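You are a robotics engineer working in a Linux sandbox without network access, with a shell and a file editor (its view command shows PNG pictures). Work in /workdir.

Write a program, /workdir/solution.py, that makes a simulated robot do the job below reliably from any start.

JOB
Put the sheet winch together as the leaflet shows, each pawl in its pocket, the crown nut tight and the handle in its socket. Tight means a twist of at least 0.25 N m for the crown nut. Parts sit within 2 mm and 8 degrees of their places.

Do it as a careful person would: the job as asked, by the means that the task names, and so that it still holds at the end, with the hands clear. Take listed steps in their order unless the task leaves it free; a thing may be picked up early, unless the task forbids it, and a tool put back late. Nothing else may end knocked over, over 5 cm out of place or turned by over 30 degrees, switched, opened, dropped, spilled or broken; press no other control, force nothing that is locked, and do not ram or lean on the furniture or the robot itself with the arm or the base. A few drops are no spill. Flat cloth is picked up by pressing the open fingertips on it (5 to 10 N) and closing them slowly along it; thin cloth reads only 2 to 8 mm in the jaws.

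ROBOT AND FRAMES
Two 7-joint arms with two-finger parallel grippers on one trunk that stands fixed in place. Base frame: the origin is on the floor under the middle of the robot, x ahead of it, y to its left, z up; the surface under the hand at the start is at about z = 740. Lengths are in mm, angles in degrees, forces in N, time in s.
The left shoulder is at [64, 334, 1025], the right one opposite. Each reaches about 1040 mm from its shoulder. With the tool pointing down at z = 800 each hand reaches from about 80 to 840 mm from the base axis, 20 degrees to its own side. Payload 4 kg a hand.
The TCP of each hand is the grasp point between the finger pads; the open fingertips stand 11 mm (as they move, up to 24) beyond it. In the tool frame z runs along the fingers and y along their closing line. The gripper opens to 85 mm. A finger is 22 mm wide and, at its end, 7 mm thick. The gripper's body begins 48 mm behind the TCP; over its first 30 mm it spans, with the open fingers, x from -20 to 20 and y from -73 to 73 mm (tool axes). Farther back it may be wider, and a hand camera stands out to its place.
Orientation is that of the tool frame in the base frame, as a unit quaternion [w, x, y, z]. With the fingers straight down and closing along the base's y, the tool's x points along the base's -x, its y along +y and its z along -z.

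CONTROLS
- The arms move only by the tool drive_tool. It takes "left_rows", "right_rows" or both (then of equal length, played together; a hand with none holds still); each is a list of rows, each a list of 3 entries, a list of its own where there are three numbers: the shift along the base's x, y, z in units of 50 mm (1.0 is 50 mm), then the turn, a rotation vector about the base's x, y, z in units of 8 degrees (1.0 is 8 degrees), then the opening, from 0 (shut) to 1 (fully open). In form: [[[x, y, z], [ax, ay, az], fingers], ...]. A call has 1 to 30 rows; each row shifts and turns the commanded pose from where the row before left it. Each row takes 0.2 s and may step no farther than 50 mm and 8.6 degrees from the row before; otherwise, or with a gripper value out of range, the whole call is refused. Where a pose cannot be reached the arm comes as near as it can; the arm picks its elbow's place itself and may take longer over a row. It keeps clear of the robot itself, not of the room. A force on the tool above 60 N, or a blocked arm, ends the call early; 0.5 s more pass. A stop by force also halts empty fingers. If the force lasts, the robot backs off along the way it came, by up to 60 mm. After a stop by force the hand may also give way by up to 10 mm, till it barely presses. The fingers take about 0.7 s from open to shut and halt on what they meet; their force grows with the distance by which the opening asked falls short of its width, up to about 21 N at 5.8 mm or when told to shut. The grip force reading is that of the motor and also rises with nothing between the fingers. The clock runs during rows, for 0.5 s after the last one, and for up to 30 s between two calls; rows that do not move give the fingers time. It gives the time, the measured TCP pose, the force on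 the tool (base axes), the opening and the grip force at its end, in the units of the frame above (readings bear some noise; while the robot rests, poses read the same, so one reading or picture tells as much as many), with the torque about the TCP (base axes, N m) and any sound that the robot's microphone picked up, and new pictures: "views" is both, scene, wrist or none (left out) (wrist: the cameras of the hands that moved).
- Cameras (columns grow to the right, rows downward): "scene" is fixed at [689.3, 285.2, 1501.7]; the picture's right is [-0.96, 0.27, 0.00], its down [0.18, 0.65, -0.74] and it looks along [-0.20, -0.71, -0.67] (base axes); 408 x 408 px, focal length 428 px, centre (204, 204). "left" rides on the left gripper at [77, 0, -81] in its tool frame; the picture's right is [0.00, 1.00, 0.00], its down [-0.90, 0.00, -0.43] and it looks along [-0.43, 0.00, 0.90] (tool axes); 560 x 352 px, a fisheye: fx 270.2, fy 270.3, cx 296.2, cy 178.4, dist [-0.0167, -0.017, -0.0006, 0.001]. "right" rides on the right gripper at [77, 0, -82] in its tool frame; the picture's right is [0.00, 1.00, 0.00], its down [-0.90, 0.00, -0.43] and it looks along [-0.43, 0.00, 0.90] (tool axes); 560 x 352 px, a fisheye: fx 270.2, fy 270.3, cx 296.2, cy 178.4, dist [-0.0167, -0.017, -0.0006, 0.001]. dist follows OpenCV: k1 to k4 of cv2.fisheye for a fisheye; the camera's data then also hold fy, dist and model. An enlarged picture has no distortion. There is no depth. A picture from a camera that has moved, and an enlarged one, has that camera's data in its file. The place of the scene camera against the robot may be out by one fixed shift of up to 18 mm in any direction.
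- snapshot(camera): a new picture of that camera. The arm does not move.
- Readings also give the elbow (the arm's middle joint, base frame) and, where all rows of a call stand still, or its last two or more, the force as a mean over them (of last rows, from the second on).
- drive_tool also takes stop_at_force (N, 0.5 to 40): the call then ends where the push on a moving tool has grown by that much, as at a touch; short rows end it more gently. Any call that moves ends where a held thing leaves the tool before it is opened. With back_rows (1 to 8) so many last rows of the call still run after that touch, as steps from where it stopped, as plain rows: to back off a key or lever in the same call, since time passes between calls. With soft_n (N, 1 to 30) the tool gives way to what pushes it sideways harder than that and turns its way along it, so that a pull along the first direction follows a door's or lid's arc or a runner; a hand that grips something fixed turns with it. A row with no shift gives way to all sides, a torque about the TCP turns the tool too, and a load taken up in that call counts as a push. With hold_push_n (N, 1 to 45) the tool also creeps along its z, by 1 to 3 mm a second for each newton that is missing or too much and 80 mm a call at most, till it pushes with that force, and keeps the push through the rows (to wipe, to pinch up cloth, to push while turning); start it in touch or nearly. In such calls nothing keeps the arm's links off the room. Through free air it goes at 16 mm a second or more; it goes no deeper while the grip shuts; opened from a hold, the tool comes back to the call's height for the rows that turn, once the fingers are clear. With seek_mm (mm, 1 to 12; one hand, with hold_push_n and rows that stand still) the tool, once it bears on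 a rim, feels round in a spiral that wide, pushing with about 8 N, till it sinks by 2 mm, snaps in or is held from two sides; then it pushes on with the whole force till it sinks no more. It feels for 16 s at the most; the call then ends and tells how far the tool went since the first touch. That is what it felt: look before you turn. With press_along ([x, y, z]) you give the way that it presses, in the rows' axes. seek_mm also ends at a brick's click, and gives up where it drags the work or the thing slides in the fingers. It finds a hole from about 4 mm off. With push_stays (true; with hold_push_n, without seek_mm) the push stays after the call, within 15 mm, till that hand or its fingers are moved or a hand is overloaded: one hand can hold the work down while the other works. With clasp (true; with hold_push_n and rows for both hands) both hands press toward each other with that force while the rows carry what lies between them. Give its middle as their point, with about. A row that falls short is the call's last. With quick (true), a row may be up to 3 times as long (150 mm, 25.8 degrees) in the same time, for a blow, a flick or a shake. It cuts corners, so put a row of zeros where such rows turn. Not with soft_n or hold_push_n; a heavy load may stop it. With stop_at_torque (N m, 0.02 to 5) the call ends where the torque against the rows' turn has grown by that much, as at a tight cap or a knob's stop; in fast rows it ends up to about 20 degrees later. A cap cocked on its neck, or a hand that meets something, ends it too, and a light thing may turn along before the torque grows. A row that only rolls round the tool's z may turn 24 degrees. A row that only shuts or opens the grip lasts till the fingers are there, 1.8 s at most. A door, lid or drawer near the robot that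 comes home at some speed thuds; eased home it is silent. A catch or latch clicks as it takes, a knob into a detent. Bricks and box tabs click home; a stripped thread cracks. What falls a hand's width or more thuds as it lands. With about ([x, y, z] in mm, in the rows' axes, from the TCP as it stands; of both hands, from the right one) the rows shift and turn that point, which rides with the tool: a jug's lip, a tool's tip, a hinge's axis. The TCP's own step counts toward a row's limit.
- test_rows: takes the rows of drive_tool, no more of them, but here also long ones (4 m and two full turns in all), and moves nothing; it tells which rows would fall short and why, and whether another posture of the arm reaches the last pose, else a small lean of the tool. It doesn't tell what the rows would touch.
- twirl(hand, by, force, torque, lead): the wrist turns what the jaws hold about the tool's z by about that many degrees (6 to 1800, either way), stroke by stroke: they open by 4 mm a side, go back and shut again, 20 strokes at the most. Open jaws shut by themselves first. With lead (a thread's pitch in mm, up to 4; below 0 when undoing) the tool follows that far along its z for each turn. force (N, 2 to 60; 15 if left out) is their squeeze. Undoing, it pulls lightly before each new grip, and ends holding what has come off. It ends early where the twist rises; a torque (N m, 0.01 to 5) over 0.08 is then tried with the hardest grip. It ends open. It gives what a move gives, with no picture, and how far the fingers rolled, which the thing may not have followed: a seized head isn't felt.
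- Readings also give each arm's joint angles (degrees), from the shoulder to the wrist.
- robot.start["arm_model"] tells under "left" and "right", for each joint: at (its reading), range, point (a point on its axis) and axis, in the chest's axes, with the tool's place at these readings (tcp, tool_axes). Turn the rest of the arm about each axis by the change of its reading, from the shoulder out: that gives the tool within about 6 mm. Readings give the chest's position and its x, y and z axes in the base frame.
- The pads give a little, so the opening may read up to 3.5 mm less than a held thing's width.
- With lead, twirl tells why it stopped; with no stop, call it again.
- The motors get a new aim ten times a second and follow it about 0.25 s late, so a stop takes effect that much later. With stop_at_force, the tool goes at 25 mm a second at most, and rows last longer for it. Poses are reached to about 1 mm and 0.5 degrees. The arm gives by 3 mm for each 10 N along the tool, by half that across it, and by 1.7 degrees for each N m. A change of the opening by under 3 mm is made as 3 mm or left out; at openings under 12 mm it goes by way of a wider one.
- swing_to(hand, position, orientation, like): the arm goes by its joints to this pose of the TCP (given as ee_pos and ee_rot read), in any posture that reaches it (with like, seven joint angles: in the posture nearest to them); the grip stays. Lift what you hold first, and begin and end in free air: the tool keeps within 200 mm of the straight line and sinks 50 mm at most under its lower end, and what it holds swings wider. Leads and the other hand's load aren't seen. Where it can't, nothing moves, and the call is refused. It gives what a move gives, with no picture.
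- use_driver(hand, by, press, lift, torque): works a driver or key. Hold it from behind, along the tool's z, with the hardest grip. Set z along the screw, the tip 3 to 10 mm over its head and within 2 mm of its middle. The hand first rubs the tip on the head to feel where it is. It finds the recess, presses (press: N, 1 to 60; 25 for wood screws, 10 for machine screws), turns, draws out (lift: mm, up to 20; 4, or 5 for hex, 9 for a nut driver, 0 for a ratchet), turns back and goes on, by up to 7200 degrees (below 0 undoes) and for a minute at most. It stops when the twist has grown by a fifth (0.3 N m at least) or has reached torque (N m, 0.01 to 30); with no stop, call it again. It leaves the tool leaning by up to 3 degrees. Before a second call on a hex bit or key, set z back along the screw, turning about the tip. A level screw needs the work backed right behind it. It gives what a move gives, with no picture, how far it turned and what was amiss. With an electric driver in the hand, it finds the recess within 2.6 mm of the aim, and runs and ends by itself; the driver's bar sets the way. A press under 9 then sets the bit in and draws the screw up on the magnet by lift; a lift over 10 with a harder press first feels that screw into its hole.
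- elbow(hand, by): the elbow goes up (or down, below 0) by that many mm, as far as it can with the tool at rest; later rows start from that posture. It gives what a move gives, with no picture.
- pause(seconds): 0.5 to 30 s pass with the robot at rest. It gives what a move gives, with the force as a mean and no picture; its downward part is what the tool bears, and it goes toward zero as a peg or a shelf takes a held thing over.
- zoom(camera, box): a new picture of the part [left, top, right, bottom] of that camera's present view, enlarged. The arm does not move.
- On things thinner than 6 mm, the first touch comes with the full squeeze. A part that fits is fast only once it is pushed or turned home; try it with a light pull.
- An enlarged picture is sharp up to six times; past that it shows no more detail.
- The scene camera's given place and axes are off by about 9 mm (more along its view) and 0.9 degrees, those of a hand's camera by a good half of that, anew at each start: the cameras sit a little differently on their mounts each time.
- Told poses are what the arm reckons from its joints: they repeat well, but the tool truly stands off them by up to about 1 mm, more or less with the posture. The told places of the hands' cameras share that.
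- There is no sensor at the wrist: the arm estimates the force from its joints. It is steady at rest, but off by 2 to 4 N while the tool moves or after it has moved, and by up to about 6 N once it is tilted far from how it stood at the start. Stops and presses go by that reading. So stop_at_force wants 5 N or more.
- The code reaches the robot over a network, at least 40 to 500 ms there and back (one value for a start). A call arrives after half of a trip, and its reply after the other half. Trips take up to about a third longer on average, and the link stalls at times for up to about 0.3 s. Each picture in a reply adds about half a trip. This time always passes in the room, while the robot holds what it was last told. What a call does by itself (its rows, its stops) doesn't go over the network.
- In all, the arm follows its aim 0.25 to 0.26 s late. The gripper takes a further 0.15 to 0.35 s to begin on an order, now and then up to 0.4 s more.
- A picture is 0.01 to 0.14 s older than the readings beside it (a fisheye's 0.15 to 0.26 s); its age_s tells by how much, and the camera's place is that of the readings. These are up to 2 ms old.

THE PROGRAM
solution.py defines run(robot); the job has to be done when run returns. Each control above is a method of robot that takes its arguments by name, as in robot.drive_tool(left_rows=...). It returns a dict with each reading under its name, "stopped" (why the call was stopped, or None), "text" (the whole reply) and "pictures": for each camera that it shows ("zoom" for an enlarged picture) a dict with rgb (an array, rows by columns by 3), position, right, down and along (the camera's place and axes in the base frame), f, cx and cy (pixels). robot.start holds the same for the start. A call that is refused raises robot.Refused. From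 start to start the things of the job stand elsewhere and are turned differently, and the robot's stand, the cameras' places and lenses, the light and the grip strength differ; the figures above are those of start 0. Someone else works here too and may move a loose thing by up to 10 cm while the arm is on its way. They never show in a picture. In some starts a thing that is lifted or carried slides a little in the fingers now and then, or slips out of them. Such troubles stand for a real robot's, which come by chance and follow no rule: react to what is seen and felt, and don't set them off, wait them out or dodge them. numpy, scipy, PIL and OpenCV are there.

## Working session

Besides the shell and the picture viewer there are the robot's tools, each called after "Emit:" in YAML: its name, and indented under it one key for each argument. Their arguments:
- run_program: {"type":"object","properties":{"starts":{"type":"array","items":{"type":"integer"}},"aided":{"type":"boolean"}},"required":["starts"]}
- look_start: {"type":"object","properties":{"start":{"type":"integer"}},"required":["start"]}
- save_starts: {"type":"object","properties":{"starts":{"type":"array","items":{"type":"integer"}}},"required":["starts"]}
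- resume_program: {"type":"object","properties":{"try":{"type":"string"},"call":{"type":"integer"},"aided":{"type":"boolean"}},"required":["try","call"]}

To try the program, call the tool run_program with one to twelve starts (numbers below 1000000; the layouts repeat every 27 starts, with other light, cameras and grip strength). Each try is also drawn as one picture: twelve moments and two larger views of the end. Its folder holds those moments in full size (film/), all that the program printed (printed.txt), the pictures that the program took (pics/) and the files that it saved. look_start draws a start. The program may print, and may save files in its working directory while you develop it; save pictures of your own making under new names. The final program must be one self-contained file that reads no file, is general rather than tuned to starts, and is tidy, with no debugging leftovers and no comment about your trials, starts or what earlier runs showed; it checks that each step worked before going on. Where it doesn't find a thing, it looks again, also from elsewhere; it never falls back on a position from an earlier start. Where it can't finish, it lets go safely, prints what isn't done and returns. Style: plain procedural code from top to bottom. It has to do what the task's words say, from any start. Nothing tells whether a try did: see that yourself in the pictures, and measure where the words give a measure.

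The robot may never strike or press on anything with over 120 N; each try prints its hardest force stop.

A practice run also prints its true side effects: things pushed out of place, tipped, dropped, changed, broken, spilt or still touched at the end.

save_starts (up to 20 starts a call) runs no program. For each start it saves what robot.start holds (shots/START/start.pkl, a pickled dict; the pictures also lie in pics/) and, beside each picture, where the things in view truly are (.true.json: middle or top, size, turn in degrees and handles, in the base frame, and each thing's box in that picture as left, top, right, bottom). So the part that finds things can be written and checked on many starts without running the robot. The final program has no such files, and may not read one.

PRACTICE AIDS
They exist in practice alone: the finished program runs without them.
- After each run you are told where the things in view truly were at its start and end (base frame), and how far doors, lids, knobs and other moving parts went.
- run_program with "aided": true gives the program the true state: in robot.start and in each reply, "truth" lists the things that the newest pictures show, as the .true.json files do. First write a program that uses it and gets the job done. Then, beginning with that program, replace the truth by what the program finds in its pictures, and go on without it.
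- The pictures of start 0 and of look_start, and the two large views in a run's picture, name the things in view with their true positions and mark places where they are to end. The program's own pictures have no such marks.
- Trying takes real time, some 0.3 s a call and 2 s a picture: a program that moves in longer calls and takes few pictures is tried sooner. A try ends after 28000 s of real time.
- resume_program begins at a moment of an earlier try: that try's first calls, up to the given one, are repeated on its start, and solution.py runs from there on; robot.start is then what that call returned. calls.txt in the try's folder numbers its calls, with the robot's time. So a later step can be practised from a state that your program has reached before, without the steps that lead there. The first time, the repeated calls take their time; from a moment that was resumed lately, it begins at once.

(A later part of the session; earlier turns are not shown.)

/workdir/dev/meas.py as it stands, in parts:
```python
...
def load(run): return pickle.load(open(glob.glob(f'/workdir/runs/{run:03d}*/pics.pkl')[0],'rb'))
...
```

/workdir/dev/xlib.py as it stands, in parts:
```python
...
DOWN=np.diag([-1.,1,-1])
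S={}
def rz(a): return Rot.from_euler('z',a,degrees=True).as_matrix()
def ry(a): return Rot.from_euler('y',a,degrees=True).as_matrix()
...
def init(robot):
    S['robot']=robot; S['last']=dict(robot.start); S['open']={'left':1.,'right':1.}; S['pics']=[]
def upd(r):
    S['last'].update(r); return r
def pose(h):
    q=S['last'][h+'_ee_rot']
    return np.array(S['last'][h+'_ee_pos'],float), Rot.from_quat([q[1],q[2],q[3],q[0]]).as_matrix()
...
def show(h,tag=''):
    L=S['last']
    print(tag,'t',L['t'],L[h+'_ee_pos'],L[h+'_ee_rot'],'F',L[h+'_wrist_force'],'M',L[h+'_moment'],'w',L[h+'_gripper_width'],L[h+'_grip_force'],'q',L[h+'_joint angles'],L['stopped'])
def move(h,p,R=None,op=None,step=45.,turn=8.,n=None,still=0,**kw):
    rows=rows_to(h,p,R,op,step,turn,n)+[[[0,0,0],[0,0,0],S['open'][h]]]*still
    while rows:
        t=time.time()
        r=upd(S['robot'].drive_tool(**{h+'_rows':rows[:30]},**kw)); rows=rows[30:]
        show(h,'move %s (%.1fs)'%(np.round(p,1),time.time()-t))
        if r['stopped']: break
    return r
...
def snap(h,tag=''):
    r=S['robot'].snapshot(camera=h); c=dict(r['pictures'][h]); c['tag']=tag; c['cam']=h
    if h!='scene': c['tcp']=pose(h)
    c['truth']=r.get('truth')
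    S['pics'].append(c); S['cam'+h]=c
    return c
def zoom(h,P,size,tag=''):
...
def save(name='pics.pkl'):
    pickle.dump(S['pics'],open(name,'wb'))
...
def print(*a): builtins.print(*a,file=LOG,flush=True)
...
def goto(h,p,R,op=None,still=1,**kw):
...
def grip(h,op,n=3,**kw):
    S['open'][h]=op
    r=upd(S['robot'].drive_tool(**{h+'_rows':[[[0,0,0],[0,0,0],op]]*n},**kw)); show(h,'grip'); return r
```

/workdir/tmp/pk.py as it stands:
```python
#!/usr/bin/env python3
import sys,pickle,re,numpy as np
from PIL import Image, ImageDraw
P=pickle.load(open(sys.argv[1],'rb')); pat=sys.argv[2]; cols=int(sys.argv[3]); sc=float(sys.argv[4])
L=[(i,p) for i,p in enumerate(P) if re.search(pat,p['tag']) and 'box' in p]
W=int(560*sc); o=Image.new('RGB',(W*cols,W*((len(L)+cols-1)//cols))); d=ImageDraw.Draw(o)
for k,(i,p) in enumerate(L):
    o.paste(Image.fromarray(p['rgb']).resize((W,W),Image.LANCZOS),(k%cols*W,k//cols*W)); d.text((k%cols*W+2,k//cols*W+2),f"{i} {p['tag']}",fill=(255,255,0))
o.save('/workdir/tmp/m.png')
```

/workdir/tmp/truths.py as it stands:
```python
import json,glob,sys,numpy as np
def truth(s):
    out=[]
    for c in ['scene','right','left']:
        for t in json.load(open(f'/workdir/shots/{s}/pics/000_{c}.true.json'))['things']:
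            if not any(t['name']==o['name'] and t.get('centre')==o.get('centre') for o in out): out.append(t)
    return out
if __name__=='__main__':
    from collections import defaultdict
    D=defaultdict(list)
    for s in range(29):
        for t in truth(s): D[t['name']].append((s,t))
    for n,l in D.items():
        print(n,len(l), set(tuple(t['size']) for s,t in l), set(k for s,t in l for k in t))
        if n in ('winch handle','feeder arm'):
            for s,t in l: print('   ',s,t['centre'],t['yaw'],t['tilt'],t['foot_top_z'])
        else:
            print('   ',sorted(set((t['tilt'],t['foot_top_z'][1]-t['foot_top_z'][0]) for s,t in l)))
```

View /workdir/start0/pics/000_scene.png

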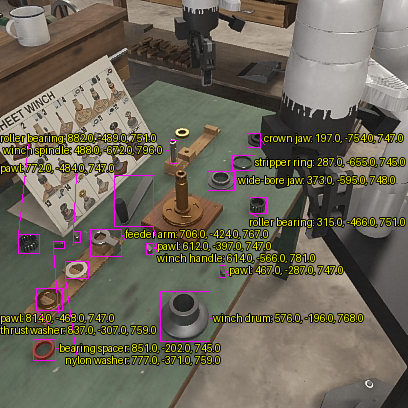

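```bash
cd /workdir; export OMP_NUM_THREADS=1; python3 -c "
import pickle
for r in ['006','007','009']:
    P=pickle.load(open(f'runs/{r}_start4/pics.pkl','rb'))
    print(r,[(i,p['tag'],p['cam'][0],'z' if 'box' in p else '') for i,p in enumerate(P) if 'box' in p][:200])
" | cut -c1-3500; python3 -c "
import sys; sys.path.insert(0,'tmp')
from truths import truth
for t in truth(4): print(t)
"; cat dev/fitparts.py | head -80
```

```text
006 [(1, 'base', 'r', 'z'), (2, 'disc', 'r', 'z'), (3, 'top', 'r', 'z'), (5, 'base', 'r', 'z'), (6, 'disc', 'r', 'z'), (7, 'top', 'r', 'z'), (9, 'base', 'r', 'z'), (10, 'disc', 'r', 'z'), (11, 'top', 'r', 'z'), (13, 'base', 'r', 'z'), (14, 'disc', 'r', 'z'), (15, 'top', 'r', 'z'), (17, 'base', 'r', 'z'), (18, 'disc', 'r', 'z'), (19, 'top', 'r', 'z'), (21, 'base', 'r', 'z'), (22, 'disc', 'r', 'z'), (23, 'top', 'r', 'z'), (25, 'grip', 's', 'z'), (27, 'fing1.00', 'r', 'z'), (29, 'fing0.70', 'r', 'z'), (31, 'fing0.45', 'r', 'z'), (33, 'fing0.20', 'r', 'z'), (35, 'fing0.00', 'r', 'z'), (37, 'grip', 'l', 'z'), (38, 'grip', 'l', 'z'), (40, 'grip', 'l', 'z'), (41, 'grip', 'l', 'z'), (43, 'grip', 'l', 'z'), (44, 'grip', 'l', 'z'), (46, 'grip', 'l', 'z'), (47, 'grip', 'l', 'z'), (49, 'grip', 'l', 'z'), (50, 'grip', 'l', 'z'), (52, 'winch spindle', 'r', 'z'), (53, 'winch spindle', 'r', 'z'), (55, 'winch spindle', 'r', 'z'), (56, 'winch spindle', 'r', 'z'), (58, 'wide-bore jaw', 'r', 'z'), (60, 'wide-bore jaw', 'r', 'z'), (62, 'stripper ring', 'r', 'z'), (64, 'stripper ring', 'r', 'z'), (66, 'crown jaw', 'r', 'z'), (68, 'crown jaw', 'r', 'z'), (70, 'winch handle', 'r', 'z'), (72, 'winch handle', 'r', 'z'), (74, 'roller bearing', 'r', 'z'), (76, 'roller bearing', 'r', 'z'), (78, 'feeder arm', 'l', 'z'), (80, 'feeder arm', 'l', 'z'), (82, 'pawl', 'l', 'z'),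 (84, 'pawl', 'l', 'z'), (86, 'winch drum', 'l', 'z'), (88, 'winch drum', 'l', 'z'), (90, 'nylon washer', 'l', 'z'), (92, 'nylon washer', 'l', 'z'), (94, 'thrust washer', 'l', 'z'), (96, 'thrust washer', 'l', 'z'), (98, 'bearing spacer', 'l', 'z'), (100, 'bearing spacer', 'l', 'z')]
007 [(1, 'step', 'r', 'z'), (2, 'step', 'r', 'z'), (3, 'step', 'r', 'z'), (4, 'step', 'r', 'z'), (5, 'step', 'r', 'z'), (6, 'step', 'r', 'z'), (7, 'step', 'r', 'z'), (8, 'step', 'r', 'z'), (9, 'step', 'r', 'z'), (10, 'step', 'r', 'z'), (11, 'step', 'r', 'z'), (12, 'step', 'r', 'z'), (13, 'step', 'r', 'z'), (14, 'step', 'r', 'z'), (15, 'step', 'r', 'z'), (16, 'step', 'r', 'z'), (17, 'step', 'r', 'z'), (18, 'step', 'r', 'z'), (19, 'step', 'r', 'z'), (20, 'step', 'r', 'z'), (21, 'step', 'r', 'z'), (22, 'step', 'r', 'z'), (23, 'step', 'r', 'z'), (25, 'base', 'r', 'z'), (26, 'disc', 'r', 'z'), (27, 'top', 'r', 'z'), (29, 'base', 'r', 'z'), (30, 'disc', 'r', 'z'), (31, 'top', 'r', 'z'), (33, 'base', 'r', 'z'), (34, 'disc', 'r', 'z'), (35, 'top', 'r', 'z'), (37, 'base', 'r', 'z'), (38, 'disc', 'r', 'z'), (39, 'top', 'r', 'z'), (41, 'base', 'r', 'z'), (42, 'disc', 'r', 'z'), (43, 'top', 'r', 'z'), (45, 'base', 'r', 'z'), (46, 'disc', 'r', 'z'), (47, 'top', 'r', 'z'), (49, 'base', 'r', 'z'), (50, 'disc', 'r', 'z'), (51, 'top', 'r', 'z'), (53, 'base', 'r', 'z'), (54, 'disc', 'r', 'z'), (55, 'top', 'r', 'z'), (57, 'base', 'r', 'z'), (58, 'disc', 'r', 'z'), (59, 'top', 'r', 'z')]
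009 [(1, 'baseL', 'l', 'z'), (3, 'baseL', 'l', 'z'), (5, 'baseL', 'l', 'z'), (7, 'baseL', 'l', 'z'), (9, 'baseL', 'l', 'z'), (11, 'pawl', 'l', 'z'), (13, 'pawl', 'l', 'z'), (15, 'pawl', 'l', 'z'), (17, 'feeder', 'l', 'z'), (19, 'feeder', 'l', 'z'), (21, 'feeder', 'l', 'z'), (23, 'feeder', 'l', 'z'), (25, 'drum', 'l', 'z'), (27, 'drum', 'l', 'z'), (29, 'drum', 'l', 'z'), (31, 'rackL', 'l', 'z'), (33, 'rackL', 'l', 'z'), (35, 'rackL', 'l', 'z'), (37, 'nylon', 'l', 'z'), (39, 'nylon', 'l', 'z'), (41, 'thrust', 'l', 'z'), (43, 'thrust', 'l', 'z'), (45, 'spacer', 'l', 'z'), (47, 'spacer', 'l', 'z'), (49, 'leaflet', 'l', 'z'), (51, 'leaflet', 'l', 'z'), (53, 'drumU', 'r', 'z'), (55, 'drumU', 'r', 'z'), (57, 'nut', 'r', 'z'), (59, 'nut', 'r', 'z'), (61, 'handle', 'r', 'z'), (63, 'handle', 'r', 'z'), (65, 'handle', 'r', 'z'), (67, 'stud', 'r', 'z'), (69, 'stud', 'r', 'z'), (71, 'rackR', 'r', 'z'), (73, 'rackR', 'r', 'z'), (75, 'rackR', 'r', 'z'), (77, 'spindle', 'r', 'z'), (78, 'spindle', 'r', 'z'), (80, 'spindle', 'r', 'z'), (81, 'spindle', 'r', 'z'), (83, 'spindle', 'r', 'z'), (84, 'spindle', 'r', 'z'), (86, 'crownU', 'r', 'z'), (88, 'crownU', 'l', 'z'), (90, 'crownU', 'l', 'z'), (92, 'handleU', 'r', 'z'), (94, 'handleU', 'l', 'z'), (96, 'handleU', 'l', 'z'), (97, 'handleU', 'l', 'z')]
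{'name': 'pawl', 'centre': [621.0, 203.0, 747.0], 'size': [12.0, 23.0, 15.0], 'yaw': 111.0, 'tilt': 0, 'foot_top_z': [740.0, 755.0], 'box': [180, 282, 191, 291]}
{'name': 'pawl', 'centre': [526.0, 74.0, 747.0], 'size': [12.0, 23.0, 15.0], 'yaw': 86.0, 'tilt': 0, 'foot_top_z': [740.0, 755.0], 'box': [247, 267, 256, 277]}
{'name': 'pawl', 'centre': [665.0, 184.0, 747.0], 'size': [12.0, 23.0, 15.0], 'yaw': -162.0, 'tilt': 0, 'foot_top_z': [740.0, 755.0], 'box': [172, 269, 178, 280]}
{'name': 'pawl', 'centre': [574.0, 232.0, 747.0], 'size': [12.0, 23.0, 15.0], 'yaw': -142.0, 'tilt': 0, 'foot_top_z': [740.0, 755.0], 'box': [192, 296, 198, 308]}
{'name': 'winch spindle', 'centre': [770.0, -230.0, 796.0], 'size': [20.0, 20.0, 97.0], 'yaw': -90.0, 'tilt': 0, 'foot_top_z': [748.0, 845.0], 'box': [231, 152, 238, 175]}
{'name': 'thrust washer', 'centre': [763.0, 283.0, 759.0], 'size': [51.0, 51.0, 4.0], 'yaw': -93.0, 'tilt': 0, 'foot_top_z': [757.0, 761.0], 'box': [102, 270, 125, 286]}
{'name': 'roller bearing', 'centre': [657.0, -178.0, 751.0], 'size': [41.0, 41.0, 22.0], 'yaw': 114.0, 'tilt': 0, 'foot_top_z': [740.0, 762.0], 'box': [251, 196, 266, 209]}
{'name': 'bearing spacer', 'centre': [890.0, 327.0, 745.0], 'size': [39.0, 39.0, 10.0], 'yaw': -164.0, 'tilt': 0, 'foot_top_z': [740.0, 750.0], 'box': [52, 264, 70, 278]}
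{'name': 'roller bearing', 'centre': [918.0, 220.0, 751.0], 'size': [41.0, 41.0, 22.0], 'yaw': 123.0, 'tilt': 0, 'foot_top_z': [740.0, 762.0], 'box': [77, 233, 94, 250]}
{'name': 'winch drum', 'centre': [620.0, 331.0, 768.0], 'size': [98.0, 98.0, 57.0], 'yaw': -60.0, 'tilt': 0, 'foot_top_z': [740.0, 797.0], 'box': [125, 294, 173, 341]}
{'name': 'wide-bore jaw', 'centre': [836.0, -76.0, 748.0], 'size': [76.0, 76.0, 16.0], 'yaw': -8.0, 'tilt': 0, 'foot_top_z': [740.0, 756.0], 'box': [170, 192, 197, 210]}
{'name': 'stripper ring', 'centre': [501.0, -183.0, 745.0], 'size': [60.0, 60.0, 10.0], 'yaw': -158.0, 'tilt': 0, 'foot_top_z': [740.0, 750.0], 'box': [299, 216, 322, 232]}
{'name': 'crown jaw', 'centre': [535.0, -396.0, 747.0], 'size': [76.0, 76.0, 14.0], 'yaw': -174.0, 'tilt': 0, 'foot_top_z': [740.0, 754.0], 'box': [320, 178, 346, 193]}
{'name': 'nylon washer', 'centre': [760.0, 195.0, 759.0], 'size': [48.0, 48.0, 4.0], 'yaw': -90.0, 'tilt': 0, 'foot_top_z': [757.0, 761.0], 'box': [130, 251, 150, 265]}
{'name': 'feeder arm', 'centre': [612.0, 51.0, 745.0], 'size': [46.0, 70.0, 35.0], 'yaw': -177.0, 'tilt': 22, 'foot_top_z': [716.0, 774.0], 'box': [214, 243, 239, 265]}
{'name': 'winch handle', 'centre': [586.0, -336.0, 781.0], 'size': [178.0, 28.0, 96.0], 'yaw': 126.0, 'tilt': 6, 'foot_top_z': [723.0, 838.0], 'box': [299, 165, 320, 205]}
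exec(open('dev/meas.py').read())
V=views4(9); W=views4(6)
def td(r,m,t,h,a0=12):
    a=np.radians(np.linspace(180-a0,360+a0,15)); return np.r_[np.c_[r*np.cos(a),m+r*np.sin(a)],[[h,t],[-h,t]]]
def O(d): return type('o',(),d)
def ring(d): g=O(d); return [tube(circle(g.ri),circle(g.ro),g.h,g.ci,g.co)]
def jaw(d): g=O(d); return [lathe((g.ri,0),(g.ro,0),(g.ro,g.z1-g.c1),(g.ro-g.c1,g.z1),(g.rh,g.z2),(g.rh,g.h-g.co),(g.rh-g.co,g.h),(g.ri,g.h),(g.ri,0))]
def drum(d): g=O(d); return [lathe((g.ri,10),(45,10),(45,0),(g.ro,0),(g.ro,g.z1),(g.r2,g.z2),(g.rh,g.z3),(g.rh,g.h-g.co),(g.rh-g.co,g.h),(g.ri,g.h),(g.ri,10))]
def bearing_(d): g=O(d); t=tube(circle(g.ri),circle(g.ro),g.t,g.ci,g.co); return [t,t+[0,0,g.h-g.t],lathe((17,2),(g.rm,2),(g.rm,20),(17,20),(17,2))]
def pawl(d): g=O(d); return [prism(td(g.r,-5,g.t,g.hw),0,g.h,g.co)]
def spindle(d): g=O(d); return [lathe((g.rs,30),(g.rs,g.z1),(g.ro-g.c1,g.z1),(g.ro,g.z1+g.c1),(g.ro,g.h-g.co),(g.ro-g.co,g.h),(g.ri+g.ci,g.h),(g.ri,g.h-g.ci),(g.ri,g.h-15),(0,g.h-15))]
def feeder(d): g=O(d); return [tube(circle(g.ri,g.fl),circle(g.ro),g.h,g.ci,g.co),block(-g.L,-20,-g.w,g.w,g.za,g.h,g.ca),block(-g.L,-g.L+g.t,-g.w,g.w,-g.dn,g.h,g.ca)]
def handle(d):
    g=O(d); a=np.radians(np.linspace(90,270,15)); c=np.c_[np.cos(a),np.sin(a)]
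    return [prism(np.r_[g.r1*c,[g.L,0]-g.r2*c],0,g.h,g.co),moved(spun(Z*g.ang),prism(circle(g.rs,corners=8),-g.dn,1,g.cs)),
      lathe((g.g0,g.h),(g.g1,g.z1),(g.g1,g.z2),(g.g2,g.z3),(0,g.z3))+[g.L,0,0]]
def nut(d):
    g=O(d); k=72; return [tube(circle(g.ri,corners=k),circle(1,corners=k)*(g.ro-g.fl*np.tile([0,.7,1,.7],18))[:,None],g.h,g.ci,g.co)]
F=frame([612,51,745],turn(Z*-177)@turn(X*-22))@frame([0,12,7.5],turn(Z*90))
H=frame([586,-336,781],turn(Z*126)@turn(Y*5.5))@frame([-75,0,-34])
R=lambda ri,ro,h:dict(ri=ri,ro=ro,h=h,ci=.7,co=.6)
J=dict(thrust=(ring,R(15.5,25.5,4),frame([763,283,757]),'thrust','thrust washer'),
 nylon=(ring,R(15.5,24,4),frame([760,195,757]),'nylon','nylon washer'),
 spacer=(ring,R(15.5,19.5,10),frame([890,327,740]),'spacer','bearing spacer'),
 strip=(ring,R(26.35,29.8,10.4),frame([501,-183,740]),'','stripper ring'),
 bearing=(bearing_,dict(R(16.2,20.3,22),t=2.5,rm=19.5),frame([657,-178,740]),'','roller bearing'),
 wide=(jaw,dict(ri=21,ro=38,z1=4,c1=.8,z2=6,rh=26,h=16,co=.8),frame([836,-76,740]),'','wide-bore jaw'),
 crown=(jaw,dict(ri=15.35,ro=38,z1=5,c1=1,z2=5,rh=25,h=14,co=1),frame([535,-396,740]),'','crown jaw'),
 drum=(drum,dict(ri=21,ro=49,z1=11,r2=31,z2=25,rh=29,z3=31,h=57,co=1),frame([620,331,740]),'drum','winch drum'),
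 pawl=(pawl,dict(r=6,t=12,hw=2.5,h=15,co=.6),frame([526,74,740],turn(Z*86)),'pawl',''),
 spindle=(spindle,dict(rs=7,z1=75,ro=10,c1=.7,h=97,co=.7,ri=6,ci=.8),frame([770,-230,748]),'spindle','winch spindle'),
 feeder=(feeder,dict(ri=13.35,fl=10.55,ro=23,h=9,ci=.7,co=.7,L=47,w=9,za=0,ca=.7,t=6,dn=26),F,'feeder','feeder arm'),
 handle=(handle,dict(r1=13.5,r2=11,L=150,h=11,co=1,rs=6,ang=0,dn=15,cs=.7,g0=10.5,g1=13.3,z1=35,z2=70,g2=10,z3=81),H,'handle|stud','winch handle'),
 nut=(nut,dict(R(13.3,22,11),fl=1),frame([659,-258,740],turn(Z*130)),'nut',''))
def rackL(d): g=O(d); return [block(-g.w,g.w,g.y0,g.y1,0,g.h),block(-g.a,g.a,275-g.b,275+g.b,g.h,g.h1),block(-g.a,g.a,360-g.b,360+g.b,g.h,g.h1),block(g.x2,g.x3,g.y2,g.y3,g.h,g.h2)]
def rackR(d): g=O(d); return [block(-g.w,g.w,g.y0,g.y1,0,g.h),block(-g.w,g.w,-150-g.b,-150+g.b,g.h,g.h1),block(-g.w,g.w,g.y2,g.y3,g.h,g.h2),block(-g.w,g.w,g.y4,g.y5,g.h,g.h3)]
J['rackL']=(rackL,dict(w=30,y0=138,y1=398,h=7,a=28,b=9,h1=17,x2=-20,x3=10,y2=160,y3=198,h2=36),frame([760,-80,740]),'rackL|nylon|thrust','')
J['rackR']=(rackR,dict(w=20,y0=-400,y1=-130,h=8,b=18,h1=38,y2=-238,y3=-202,h2=26,y4=-380,y5=-360,h3=26),frame([770,-80,740]),'rackR','winch spindle')
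ims=[]
for n in (sys.argv[1:] or J):
    b,d,pose,t1,t2=J[n]; vs=[v for t in t1.split('|') for v in tagged(V,t)]+tagged(W,t2)
    if n=='spindle': vs=vs[2:]
    if n=='crown': vs+=[V[63],V[65]]
    dof=(0,1,2,3,4,5) if n in('feeder','handle') else (0,1,2,5) if n in('pawl','nut') else (0,1,2)
    import io,contextlib
    for v in vs: v['told']=v['pose']
    x=np.zeros(6)
    with contextlib.redirect_stdout(io.StringIO()):
        d,pose,x=fit_dims(b,d,[],pose,vs,x,[2,2,1.5,1.5,1,1],dof=dof,per_view=2)
    print(n,end=' ')
    d,pose,x=fit_dims(b,d,[k for k in d if k[0]!='c'],pose,vs,x,([3,3,2,2,2,1.5,1.5,1,1] if 'rack' in n else [])+[.7,.7,.5,.5,.4,.4,.3,.3,.3,.25,.25,.2,.2,.2],dof=dof,per_view=2,dim_sd=.5)
    s=make_shape(*b(d),spacing=1.5); ims+=[overlay(v,[(s,pose)],.85) for v in (vs[:3:2] if 'rack' in n else vs[1:5] if n=='handle' else [])]
sheet(ims,4)
```

```bash
cd /workdir; cat > dev/e6.py <<'EOF'
B=np.array([650,-80,760.])
def tipz(w): return np.interp(w,[0,20,38.4,60,76,85.2],[24.3,24,22.5,19,14.5,11])
def look(h,P,size,tag):
    snap(h,tag); z=zoom(h,P,size,tag)
    for t in z['truth'] or []:
        if np.hypot(*(np.array(t['centre'])[:2]-np.array(P)[:2]))<70: print('     truth',t['name'],t['centre'],t['yaw'],t['tilt'],t['foot_top_z'])
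def fine(h,p,R,**kw):
    move(h,np.array(p)+[0,0,4],R,still=2); return move(h,p,R,still=2,**kw)
def pick(h,P,R,w,wopen,name,over=0):
    "P = where the finger tips end"
    p=np.array(P,float)-R[:,2]*(tipz(w)-over)
    goto(h,p+[0,0,200],R,op=min(1,wopen/85.2)); move(h,p+[0,0,70],R,still=3); look(h,P,130,'pre '+name)
    move(h,p+[0,0,20],R,still=2); move(h,p,R,still=2,stop_at_force=15)
    grip(h,0); look(h,P,130,'held '+name); move(h,p+[0,0,200],R)
    return R.T@(np.array(P,float)-p)
def place(h,off,Ptop,zend,R,w,name,f=8):
    p=np.array(Ptop,float)-R@off
    goto(h,[p[0],p[1],max(p[2]+30,pose(h)[0][2])],R); move(h,p+[0,0,15],R,still=2); move(h,p+[0,0,6],R,still=3); look(h,Ptop,130,'hover '+name)
    e=p+[0,0,zend-Ptop[2]]
    r=move(h,e,R,step=5,stop_at_force=f,still=0)
    if pose(h)[0][2]>e[2]+3:
        look(h,Ptop,130,'stuck '+name)
        r=upd(S['robot'].drive_tool(**{h+'_rows':[[[0,0,0],[0,0,0],0]]*3},hold_push_n=8,seek_mm=3,press_along=[0,0,-1])); print(r['text']); show(h,'seek')
        q=pose(h)[0]; q[2]=e[2]; move(h,q,R,step=5,stop_at_force=f)
    look(h,[Ptop[0],Ptop[1],zend],130,'down '+name)
    r=grip(h,min(1,(w+8)/85.2),4); print(r['text'][-300:])
    q=pose(h)[0]; move(h,[q[0],q[1],990],R,still=3); look(h,[B[0],B[1],zend],200,'done '+name); save()
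def run(robot):
    init(robot)
    h='left'
    move(h,[500,100,1050],rz(60)@DOWN)
    move('right',[425,-500,1050],rz(-60)@DOWN)
    goto('right',[450,-450,1050],rz(180)@DOWN)
    goto(h,[550,200,1000],rz(180)@DOWN)
    for k,(x,y,yaw) in enumerate([(621,203,111),(526,74,86),(665,184,-162),(574,232,-142)]):
        G=rz(180)@ry(-12)@DOWN
        off=pick(h,[x,y,747],rz(yaw)@G,23,36,'pawl')
        a=45+90*k
        place(h,off,B+rz(a)@[33.5,0,13+7],760+8+7,rz(a)@G,23,'pawl')
    goto(h,[550,300,1050],rz(180)@DOWN)
    h='right'
    off=pick(h,[770,-230,826],rz(180)@DOWN,20,45,'spindle')
    place(h,off,B+[0,0,126+78],760+126+3-1,rz(180)@DOWN,20,'spindle')
    last=h
    for name,h,P,w,zt,ze in [('thrust','left',(763,283,757),51,-1,84),('bearing','right',(657,-178,740),41,10,76),('spacer','left',(890,327,740),39,2,84),('bearing','left',(918,220,740),41,10,76)]:
        if h!=last: goto(last,[500,400 if last=='left' else -400,1050],rz(180)@DOWN); last=h
        R=rz(180)@ry(0 if P[0]<850 else 30)@DOWN
        off=pick(h,np.array(P)+[0,0,zt],R,w,w+16,name)
        place(h,off,B+[0,0,148+zt],760+ze+zt,R,w,name)
    save()
EOF
cat dev/xlib.py dev/e6.py > solution.py; python3 -c "
import numpy as np
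from scipy.spatial.transform import Rotation as Rot
r=lambda a,b:Rot.from_euler(a,b,degrees=True).as_matrix()
D=np.diag([-1.,1,-1])
print((r('z',180)@r('y',-12)@D).round(2)); print((r('z',180)@r('y',30)@D).round(2))"
```

```text
[[ 0.98 -0.   -0.21]
 [-0.   -1.    0.  ]
 [-0.21  0.   -0.98]]
[[ 0.87 -0.    0.5 ]
 [-0.   -1.   -0.  ]
 [ 0.5   0.   -0.87]]
```

```bash
cd /workdir; sed -i "s/(890,327,740),39,2,84/(890,327,740),39,4.5,84/" dev/e6.py; cat dev/xlib.py dev/e6.py > solution.py; tail -12 solution.py
```

```text
        place(h,off,B+rz(a)@[33.5,0,13+7],760+8+7,rz(a)@G,23,'pawl')
    goto(h,[550,300,1050],rz(180)@DOWN)
    h='right'
    off=pick(h,[770,-230,826],rz(180)@DOWN,20,45,'spindle')
    place(h,off,B+[0,0,126+78],760+126+3-1,rz(180)@DOWN,20,'spindle')
    last=h
    for name,h,P,w,zt,ze in [('thrust','left',(763,283,757),51,-1,84),('bearing','right',(657,-178,740),41,10,76),('spacer','left',(890,327,740),39,4.5,84),('bearing','left',(918,220,740),41,10,76)]:
        if h!=last: goto(last,[500,400 if last=='left' else -400,1050],rz(180)@DOWN); last=h
        R=rz(180)@ry(0 if P[0]<850 else 30)@DOWN
        off=pick(h,np.array(P)+[0,0,zt],R,w,w+16,name)
        place(h,off,B+[0,0,148+zt],760+ze+zt,R,w,name)
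    save()
```

Emit:
run_program:
  starts: [4]
  aided: true

```text
start 4: the program ran to its end; ended at 344 s after 228 calls; force stops 0; side effects: none; picture: runs/010_start4/film.png
truly, at the start (base frame, mm): pawl middle [621.0, 203.0, 747.0], turned 111.0 degrees; pawl middle [526.0, 74.0, 747.0], turned 86.0 degrees; pawl middle [665.0, 184.0, 747.0], turned -162.0 degrees; pawl middle [574.0, 232.0, 747.0], turned -142.0 degrees; winch spindle middle [770.0, -230.0, 796.0], turned -90.0 degrees; thrust washer middle [763.0, 283.0, 759.0], turned -93.0 degrees; roller bearing middle [657.0, -178.0, 751.0], turned 114.0 degrees; bearing spacer middle [890.0, 327.0, 745.0], turned -164.0 degrees; roller bearing middle [918.0, 220.0, 751.0], turned 123.0 degrees; winch drum middle [620.0, 331.0, 768.0], turned -60.0 degrees; wide-bore jaw middle [836.0, -76.0, 748.0], turned -8.0 degrees; stripper ring middle [501.0, -183.0, 745.0], turned -158.0 degrees; crown jaw middle [535.0, -396.0, 747.0], turned -174.0 degrees; nylon washer middle [760.0, 195.0, 759.0], turned -90.0 degrees; feeder arm middle [612.0, 51.0, 745.0], turned -177.0 degrees; winch handle middle [586.0, -336.0, 781.0], turned 126.0 degrees
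truly, at the end (base frame, mm): pawl middle [666.0, -48.0, 781.0], turned 47.0 degrees; pawl middle [626.0, -56.0, 776.0], turned 135.0 degrees; pawl middle [626.0, -104.0, 776.0], turned -137.0 degrees; pawl middle [654.0, 23.0, 745.0], turned 70.0 degrees; winch spindle middle [650.0, -80.0, 860.0], turned -79.0 degrees; thrust washer middle [719.0, 63.0, 747.0], turned 32.0 degrees; roller bearing middle [653.0, -176.0, 751.0], turned 98.0 degrees; bearing spacer middle [650.0, -80.0, 786.0], turned -173.0 degrees; roller bearing middle [650.0, -79.0, 802.0], turned 119.0 degrees; winch drum middle [620.0, 331.0, 768.0], turned -60.0 degrees; wide-bore jaw middle [836.0, -76.0, 748.0], turned -8.0 degrees; stripper ring middle [501.0, -183.0, 745.0], turned -158.0 degrees; crown jaw middle [535.0, -396.0, 747.0], turned -174.0 degrees; nylon washer middle [760.0, 195.0, 759.0], turned -90.0 degrees; feeder arm middle [612.0, 51.0, 745.0], turned -177.0 degrees; winch handle middle [586.0, -336.0, 781.0], turned 126.0 degrees
```

View /workdir/runs/010_start4/film.png

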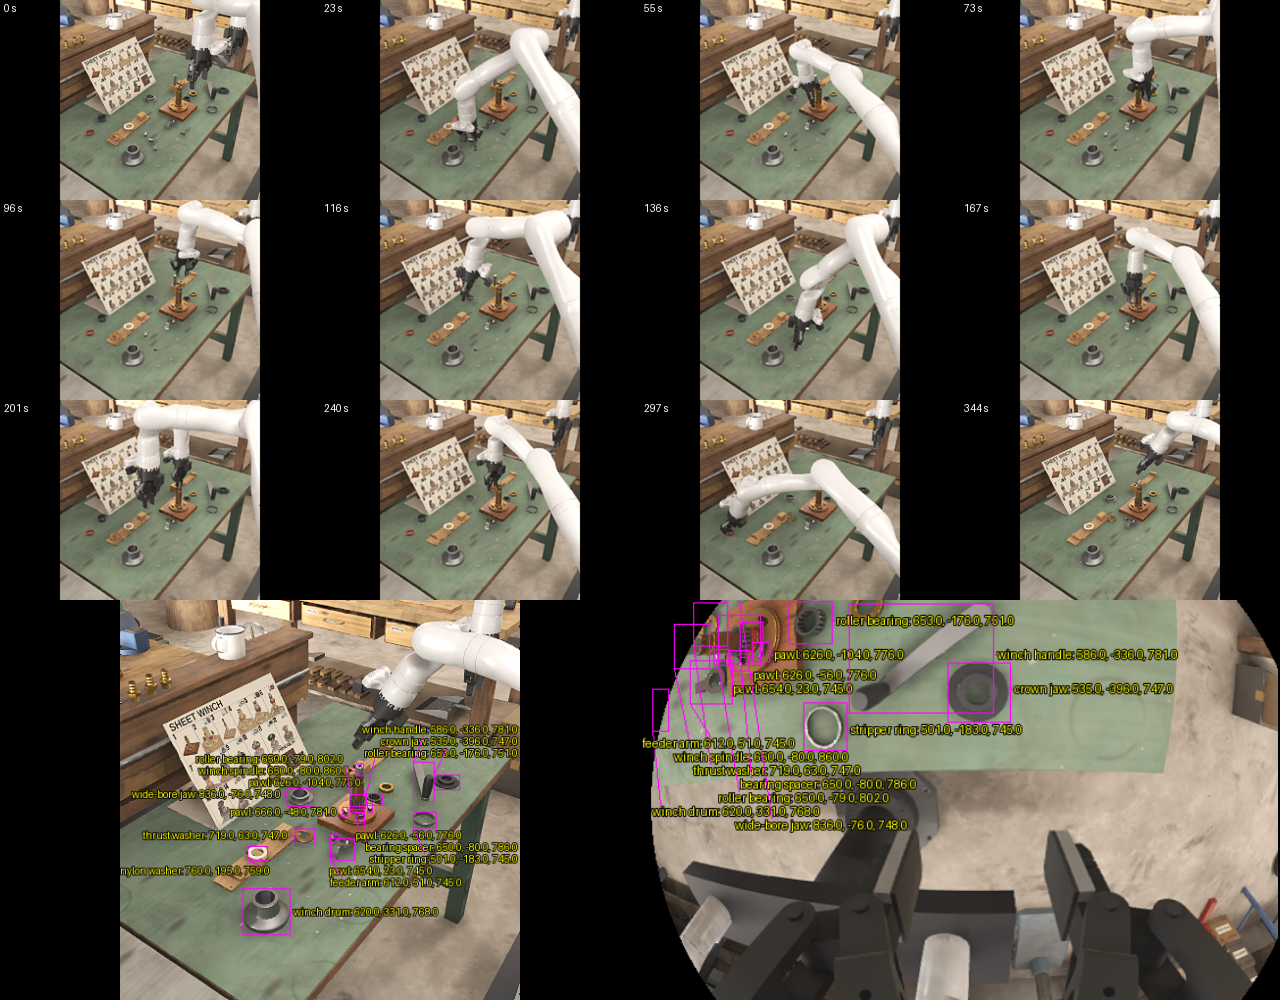

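```bash
cd /workdir; grep -v '^goto' runs/010_start4/log.txt | grep -E 'grip|truth|seek|sound|stop|felt|sank|since' | sed -E 's/ q \[[^]]*\]//; s/ M \[[^]]*\]//' | grep -v -E '^(left|right)_' | cut -c1-190 | head -150; python3 tmp/pk.py runs/010_start4/pics.pkl 'pawl' 5 0.55
```

```text
     truth pawl [621.0, 203.0, 747.0] 111.0 0 [740.0, 755.0]
     truth pawl [665.0, 184.0, 747.0] -162.0 0 [740.0, 755.0]
     truth pawl [574.0, 232.0, 747.0] -142.0 0 [740.0, 755.0]
grip t 24.1 [619.3, 207.7, 770.6] [0.086, 0.566, 0.818, -0.059] F [-1.6, -2.3, -0.4] w 22.8 32.2 None
     truth pawl [623.0, 204.0, 748.0] 111.0 0 [740.0, 755.0]
     truth pawl [665.0, 184.0, 747.0] -162.0 0 [740.0, 755.0]
     truth pawl [574.0, 232.0, 747.0] -142.0 0 [740.0, 755.0]
     truth pawl [667.0, -41.0, 828.0] 49.0 1 [821.0, 836.0]
     truth pawl [668.0, -47.0, 806.0] 48.0 1 [798.0, 814.0]
the left tool went since the first touch: [-3.3, -1.3, -0.3]
seek t 55.4 [668.0, -44.0, 803.8] [0.049, 0.916, 0.388, -0.089] F [-0.5, -4.1, 8.2] w 22.8 31.9 None
move [668.  -44.  798.2] (1.5s) t 56.6 [668.3, -43.9, 803.8] [0.046, 0.915, 0.388, -0.095] F [-0.4, -2.3, 1.0] w 22.8 31.7 stopped in row 2 (left hand): the force on the tool changed by as m
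     truth pawl [665.0, -48.0, 781.0] 46.0 0 [773.0, 788.0]
grip t 58.7 [668.3, -43.9, 803.8] [0.046, 0.915, 0.388, -0.095] F [-0.5, -2.4, 0.4] w 30.8 0.0 None
     truth pawl [665.0, -48.0, 781.0] 46.0 0 [773.0, 788.0]
     truth pawl [526.0, 74.0, 747.0] 86.0 0 [740.0, 755.0]
grip t 70.1 [526.7, 79.0, 770.2] [0.069, 0.726, 0.679, -0.077] F [-0.8, -0.1, 2.2] w 22.8 31.7 None
     truth pawl [528.0, 73.0, 748.0] 86.0 0 [740.0, 755.0]
     truth pawl [665.0, -48.0, 781.0] 46.0 0 [773.0, 788.0]
     truth pawl [629.0, -57.0, 787.0] 134.0 0 [780.0, 795.0]
     truth pawl [665.0, -48.0, 781.0] 46.0 0 [773.0, 788.0]
     truth pawl [629.0, -57.0, 781.0] 135.0 1 [773.0, 788.0]
the left tool went since the first touch: [-2.7, 0.4, -4.5]
stopped in row 3 (left hand): it sank and bears again, or is held from two sides; the commanded pose is now the measured one
seek t 91.4 [620.8, -52.9, 798.0] [0.087, 0.379, 0.92, -0.037] F [-1.1, 0.3, -0.5] w 22.8 31.7 stopped in row 3 (left hand): it sank and bears again, or is held from two sides; the commanded
     truth pawl [665.0, -48.0, 781.0] 46.0 0 [773.0, 788.0]
     truth pawl [626.0, -57.0, 776.0] 135.0 1 [768.0, 784.0]
grip t 94.2 [621.0, -52.4, 798.4] [0.096, 0.38, 0.919, -0.038] F [-1.1, -0.7, -0.5] w 30.8 0.1 None
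     truth pawl [665.0, -48.0, 781.0] 46.0 0 [773.0, 788.0]
     truth pawl [626.0, -56.0, 776.0] 135.0 0 [768.0, 783.0]
     truth pawl [665.0, 184.0, 747.0] -162.0 0 [740.0, 755.0]
grip t 114.0 [659.9, 182.6, 769.7] [0.103, -0.157, 0.982, 0.018] F [-0.9, -1.8, -0.8] w 22.8 31.5 None
     truth pawl [664.0, 185.0, 748.0] -162.0 0 [740.0, 755.0]
     truth pawl [665.0, -48.0, 781.0] 46.0 0 [773.0, 788.0]
     truth pawl [626.0, -56.0, 776.0] 135.0 0 [768.0, 783.0]
     truth pawl [626.0, -104.0, 787.0] -135.0 0 [779.0, 794.0]
     truth pawl [665.0, -48.0, 781.0] 46.0 0 [773.0, 788.0]
     truth pawl [626.0, -56.0, 776.0] 135.0 0 [768.0, 783.0]
     truth pawl [626.0, -104.0, 777.0] -135.0 0 [769.0, 784.0]
grip t 126.2 [621.4, -108.7, 798.3] [0.095, -0.378, 0.92, 0.041] F [-0.2, -0.6, 0.2] w 30.8 0.2 None
     truth pawl [665.0, -48.0, 781.0] 46.0 0 [773.0, 788.0]
     truth pawl [626.0, -56.0, 776.0] 135.0 0 [768.0, 783.0]
     truth pawl [626.0, -104.0, 776.0] -137.0 0 [768.0, 783.0]
     truth pawl [574.0, 232.0, 747.0] -142.0 0 [740.0, 755.0]
grip t 139.3 [570.4, 229.4, 770.1] [0.096, -0.322, 0.941, 0.034] F [-1.3, -0.5, 1.4] w 22.8 31.6 None
     truth pawl [573.0, 232.0, 748.0] -142.0 0 [740.0, 755.0]
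     truth pawl [665.0, -48.0, 781.0] 46.0 0 [773.0, 788.0]
     truth pawl [626.0, -56.0, 776.0] 135.0 0 [768.0, 783.0]
     truth pawl [626.0, -104.0, 776.0] -137.0 0 [768.0, 783.0]
     truth pawl [665.0, -48.0, 781.0] 46.0 0 [773.0, 788.0]
     truth pawl [626.0, -56.0, 776.0] 135.0 0 [768.0, 783.0]
     truth pawl [626.0, -104.0, 776.0] -137.0 0 [768.0, 783.0]
seek t 167.2 [639.7, -2.8, 859.5] [-0.045, 0.795, -0.601, -0.06] F [-0.5, -1.1, 0.4] w 22.8 32.3 None
     truth pawl [665.0, -48.0, 781.0] 46.0 0 [773.0, 788.0]
     truth pawl [626.0, -56.0, 776.0] 135.0 0 [768.0, 783.0]
     truth pawl [626.0, -104.0, 776.0] -137.0 0 [768.0, 783.0]
grip t 173.2 [639.7, -3.0, 798.8] [-0.04, 0.919, -0.382, -0.094] F [0.7, -1.9, 0.7] w 30.8 0.0 None
     truth pawl [665.0, -48.0, 781.0] 46.0 0 [773.0, 788.0]
     truth pawl [626.0, -56.0, 776.0] 135.0 0 [768.0, 783.0]
     truth pawl [626.0, -104.0, 776.0] -137.0 0 [768.0, 783.0]
     truth winch spindle [770.0, -230.0, 796.0] -90.0 0 [748.0, 845.0]
grip t 189.2 [770.2, -230.2, 849.9] [-0.002, 1.0, -0.002, -0.002] F [-1.3, 0.5, 0.1] w 20.0 31.8 None
     truth winch spindle [770.0, -230.0, 797.0] -90.0 0 [748.0, 845.0]
     truth pawl [665.0, -48.0, 781.0] 46.0 0 [773.0, 788.0]
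     truth pawl [626.0, -56.0, 776.0] 135.0 0 [768.0, 783.0]
     truth pawl [626.0, -104.0, 776.0] -137.0 0 [768.0, 783.0]
     truth winch spindle [651.0, -80.0, 941.0] -90.0 0 [892.0, 989.0]
     truth pawl [665.0, -48.0, 781.0] 46.0 0 [773.0, 788.0]
     truth pawl [626.0, -56.0, 776.0] 135.0 0 [768.0, 783.0]
     truth pawl [626.0, -104.0, 776.0] -137.0 0 [768.0, 783.0]
     truth winch spindle [650.0, -80.0, 860.0] -90.0 0 [811.0, 908.0]
grip t 202.6 [650.6, -79.9, 912.0] [0.001, 1.0, 0.002, -0.002] F [-0.7, -1.3, 1.9] w 28.4 0.0 None
     truth pawl [665.0, -48.0, 781.0] 46.0 0 [773.0, 788.0]
     truth pawl [626.0, -56.0, 776.0] 135.0 0 [768.0, 783.0]
     truth pawl [626.0, -104.0, 776.0] -137.0 0 [768.0, 783.0]
     truth winch spindle [650.0, -80.0, 860.0] -90.0 0 [811.0, 908.0]
     truth thrust washer [763.0, 283.0, 759.0] -93.0 0 [757.0, 761.0]
grip t 217.0 [763.1, 282.7, 776.5] [-0.001, 1.0, 0.001, 0.001] F [-0.9, -1.4, 1.0] w 50.8 32.2 None
     truth thrust washer [763.0, 284.0, 759.0] -93.0 0 [757.0, 761.0]
     truth pawl [665.0, -48.0, 781.0] 46.0 0 [773.0, 788.0]
     truth pawl [626.0, -56.0, 776.0] 135.0 0 [768.0, 783.0]
     truth pawl [626.0, -104.0, 776.0] -137.0 0 [768.0, 783.0]
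     truth winch spindle [650.0, -80.0, 860.0] -90.0 0 [811.0, 908.0]
     truth thrust washer [657.0, -43.0, 925.0] -93.0 1 [922.0, 927.0]
move [650.  -80.  863.5] (2.7s) t 229.5 [656.7, -50.2, 928.9] [0.004, 1.0, -0.001, 0.006] F [-1.7, -2.0, 0.7] w 50.8 31.4 stopped in row 6 (left hand): the force on the tool changed by as mu
     truth pawl [665.0, -48.0, 781.0] 46.0 0 [773.0, 788.0]
     truth pawl [626.0, -56.0, 776.0] 135.0 0 [768.0, 783.0]
     truth pawl [626.0, -104.0, 776.0] -137.0 0 [768.0, 783.0]
     truth winch spindle [650.0, -80.0, 860.0] -90.0 0 [811.0, 908.0]
     truth thrust washer [657.0, -50.0, 911.0] -93.0 1 [908.0, 913.0]
the left tool went since the first touch: [8.6, 9.8, -21.1]
stopped in row 3 (left hand): it sank and bears again, or is held from two sides; the commanded pose is now the measured one
seek t 239.5 [664.4, -40.2, 907.5] [-0.004, 1.0, 0.015, 0.01] F [-0.8, -0.3, 2.9] w 50.8 31.9 stopped in row 3 (left hand): it sank and bears again, or is held from two sides; the commanded 
move [664.4 -40.2 863.5] (1.9s) t 240.8 [665.2, -40.2, 907.1] [0.0, 1.0, 0.014, 0.008] F [-1.3, -0.4, 2.5] w 50.8 31.7 stopped in row 4 (left hand): the force on the tool changed by as much 
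     truth pawl [665.0, -48.0, 781.0] 46.0 0 [773.0, 788.0]
     truth pawl [626.0, -56.0, 776.0] 135.0 0 [768.0, 783.0]
     truth pawl [626.0, -104.0, 776.0] -137.0 0 [768.0, 783.0]
     truth winch spindle [650.0, -80.0, 860.0] -90.0 0 [811.0, 908.0]
     truth thrust washer [666.0, -40.0, 889.0] -91.0 1 [887.0, 892.0]
grip t 242.9 [665.5, -38.2, 905.5] [-0.004, 1.0, 0.012, 0.006] F [1.1, 0.8, 0.0] w 59.2 0.0 None
     truth pawl [666.0, -48.0, 781.0] 47.0 0 [773.0, 788.0]
     truth pawl [626.0, -56.0, 776.0] 135.0 0 [768.0, 783.0]
     truth pawl [626.0, -104.0, 776.0] -137.0 0 [768.0, 783.0]
     truth winch spindle [650.0, -80.0, 860.0] -90.0 0 [811.0, 908.0]
     truth roller bearing [657.0, -178.0, 751.0] 114.0 0 [740.0, 762.0]
grip t 257.6 [659.5, -176.8, 783.1] [-0.004, 1.0, 0.002, 0.003] F [-4.7, -1.7, 16.7] w 39.6 31.7 None
     truth roller bearing [658.0, -176.0, 752.0] 114.0 3 [740.0, 764.0]
move [ 657.  -178.   972.1] (1.0s) t 258.7 [655.7, -178.9, 831.5] [0.002, 1.0, -0.002, -0.002] F [-1.2, -0.9, 0.3] w 0.0 26.1 stopped in row 2 (right hand): the held thing left the tool; the
     truth pawl [666.0, -48.0, 781.0] 47.0 0 [773.0, 788.0]
     truth pawl [626.0, -56.0, 776.0] 135.0 0 [768.0, 783.0]
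     truth pawl [626.0, -104.0, 776.0] -137.0 0 [768.0, 783.0]
     truth winch spindle [650.0, -80.0, 860.0] -90.0 0 [811.0, 908.0]
move [650.  -80.  868.1] (1.8s) t 264.8 [650.0, -80.5, 931.7] [0.001, 1.0, -0.002, -0.001] F [-0.4, -0.3, 1.9] w 0.0 22.0 stopped in row 6 (right hand): the force on the tool changed by as m
     truth pawl [666.0, -48.0, 781.0] 47.0 0 [773.0, 788.0]
     truth pawl [626.0, -56.0, 776.0] 135.0 0 [768.0, 783.0]
     truth pawl [626.0, -104.0, 776.0] -137.0 0 [768.0, 783.0]
     truth winch spindle [650.0, -80.0, 860.0] -90.0 0 [811.0, 908.0]
the right tool went since the first touch: [-1.0, -2.1, 0.1]
seek t 282.3 [649.2, -82.4, 931.7] [-0.002, 1.0, 0.009, 0.005] F [3.1, -0.9, 7.9] w 0.0 22.6 None
move [649.2 -82.4 868.1] (1.6s) t 283.4 [649.1, -82.7, 931.7] [-0.003, 1.0, -0.002, 0.007] F [0.0, -1.4, 1.3] w 0.0 22.0 stopped in row 3 (right hand): the force on the tool changed by as mu
     truth pawl [666.0, -48.0, 781.0] 47.0 0 [773.0, 788.0]
     truth pawl [626.0, -56.0, 776.0] 135.0 0 [768.0, 783.0]
     truth pawl [626.0, -104.0, 776.0] -137.0 0 [768.0, 783.0]
     truth winch spindle [650.0, -80.0, 860.0] -79.0 0 [811.0, 908.0]
grip t 285.7 [649.3, -82.5, 931.6] [-0.003, 1.0, -0.002, 0.007] F [0.5, 0.0, 1.8] w 49.6 0.1 None
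     truth pawl [666.0, -48.0, 781.0] 47.0 0 [773.0, 788.0]
     truth pawl [626.0, -56.0, 776.0] 135.0 0 [768.0, 783.0]
     truth pawl [626.0, -104.0, 776.0] -137.0 0 [768.0, 783.0]
     truth winch spindle [650.0, -80.0, 860.0] -79.0 0 [811.0, 908.0]
     truth bearing spacer [890.0, 327.0, 745.0] -164.0 0 [740.0, 750.0]
grip t 300.8 [878.9, 326.9, 765.0] [-0.001, 0.966, 0.0, 0.26] F [0.1, -1.1, 1.3] w 37.6 31.4 None
     truth bearing spacer [890.0, 328.0, 745.0] -164.0 0 [740.0, 750.0]
     truth pawl [666.0, -48.0, 781.0] 47.0 0 [773.0, 788.0]
     truth pawl [626.0, -56.0, 776.0] 135.0 0 [768.0, 783.0]
     truth pawl [626.0, -104.0, 776.0] -137.0 0 [768.0, 783.0]
     truth winch spindle [650.0, -80.0, 860.0] -79.0 0 [811.0, 908.0]
     truth bearing spacer [650.0, -80.0, 918.0] -164.0 0 [913.0, 923.0]
     truth pawl [666.0, -48.0, 781.0] 47.0 0 [773.0, 788.0]
     truth pawl [626.0, -56.0, 776.0] 135.0 0 [768.0, 783.0]
     truth pawl [626.0, -104.0, 776.0] -137.0 0 [768.0, 783.0]
     truth winch spindle [650.0, -80.0, 860.0] -79.0 0 [811.0, 908.0]
     truth bearing spacer [650.0, -80.0, 848.0] -164.0 0 [843.0, 853.0]
grip t 315.1 [638.8, -80.6, 867.7] [0.0, 0.966, -0.001, 0.259] F [0.0, -2.4, 0.3] w 46.8 0.1 None
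     truth pawl [666.0, -48.0, 781.0] 47.0 0 [773.0, 788.0]
     truth pawl [626.0, -56.0, 776.0] 135.0 0 [768.0, 783.0]
     truth pawl [626.0, -104.0, 776.0] -137.0 0 [768.0, 783.0]
     truth winch spindle [650.0, -80.0, 860.0] -79.0 0 [811.0, 908.0]
     truth bearing spacer [650.0, -80.0, 786.0] -172.0 0 [781.0, 791.0]
     truth roller bearing [918.0, 220.0, 751.0] 123.0 0 [740.0, 762.0]
grip t 327.1 [906.6, 220.7, 769.3] [-0.002, 0.966, 0.001, 0.26] F [-0.2, 0.4, 0.1] w 40.8 31.3 None
```

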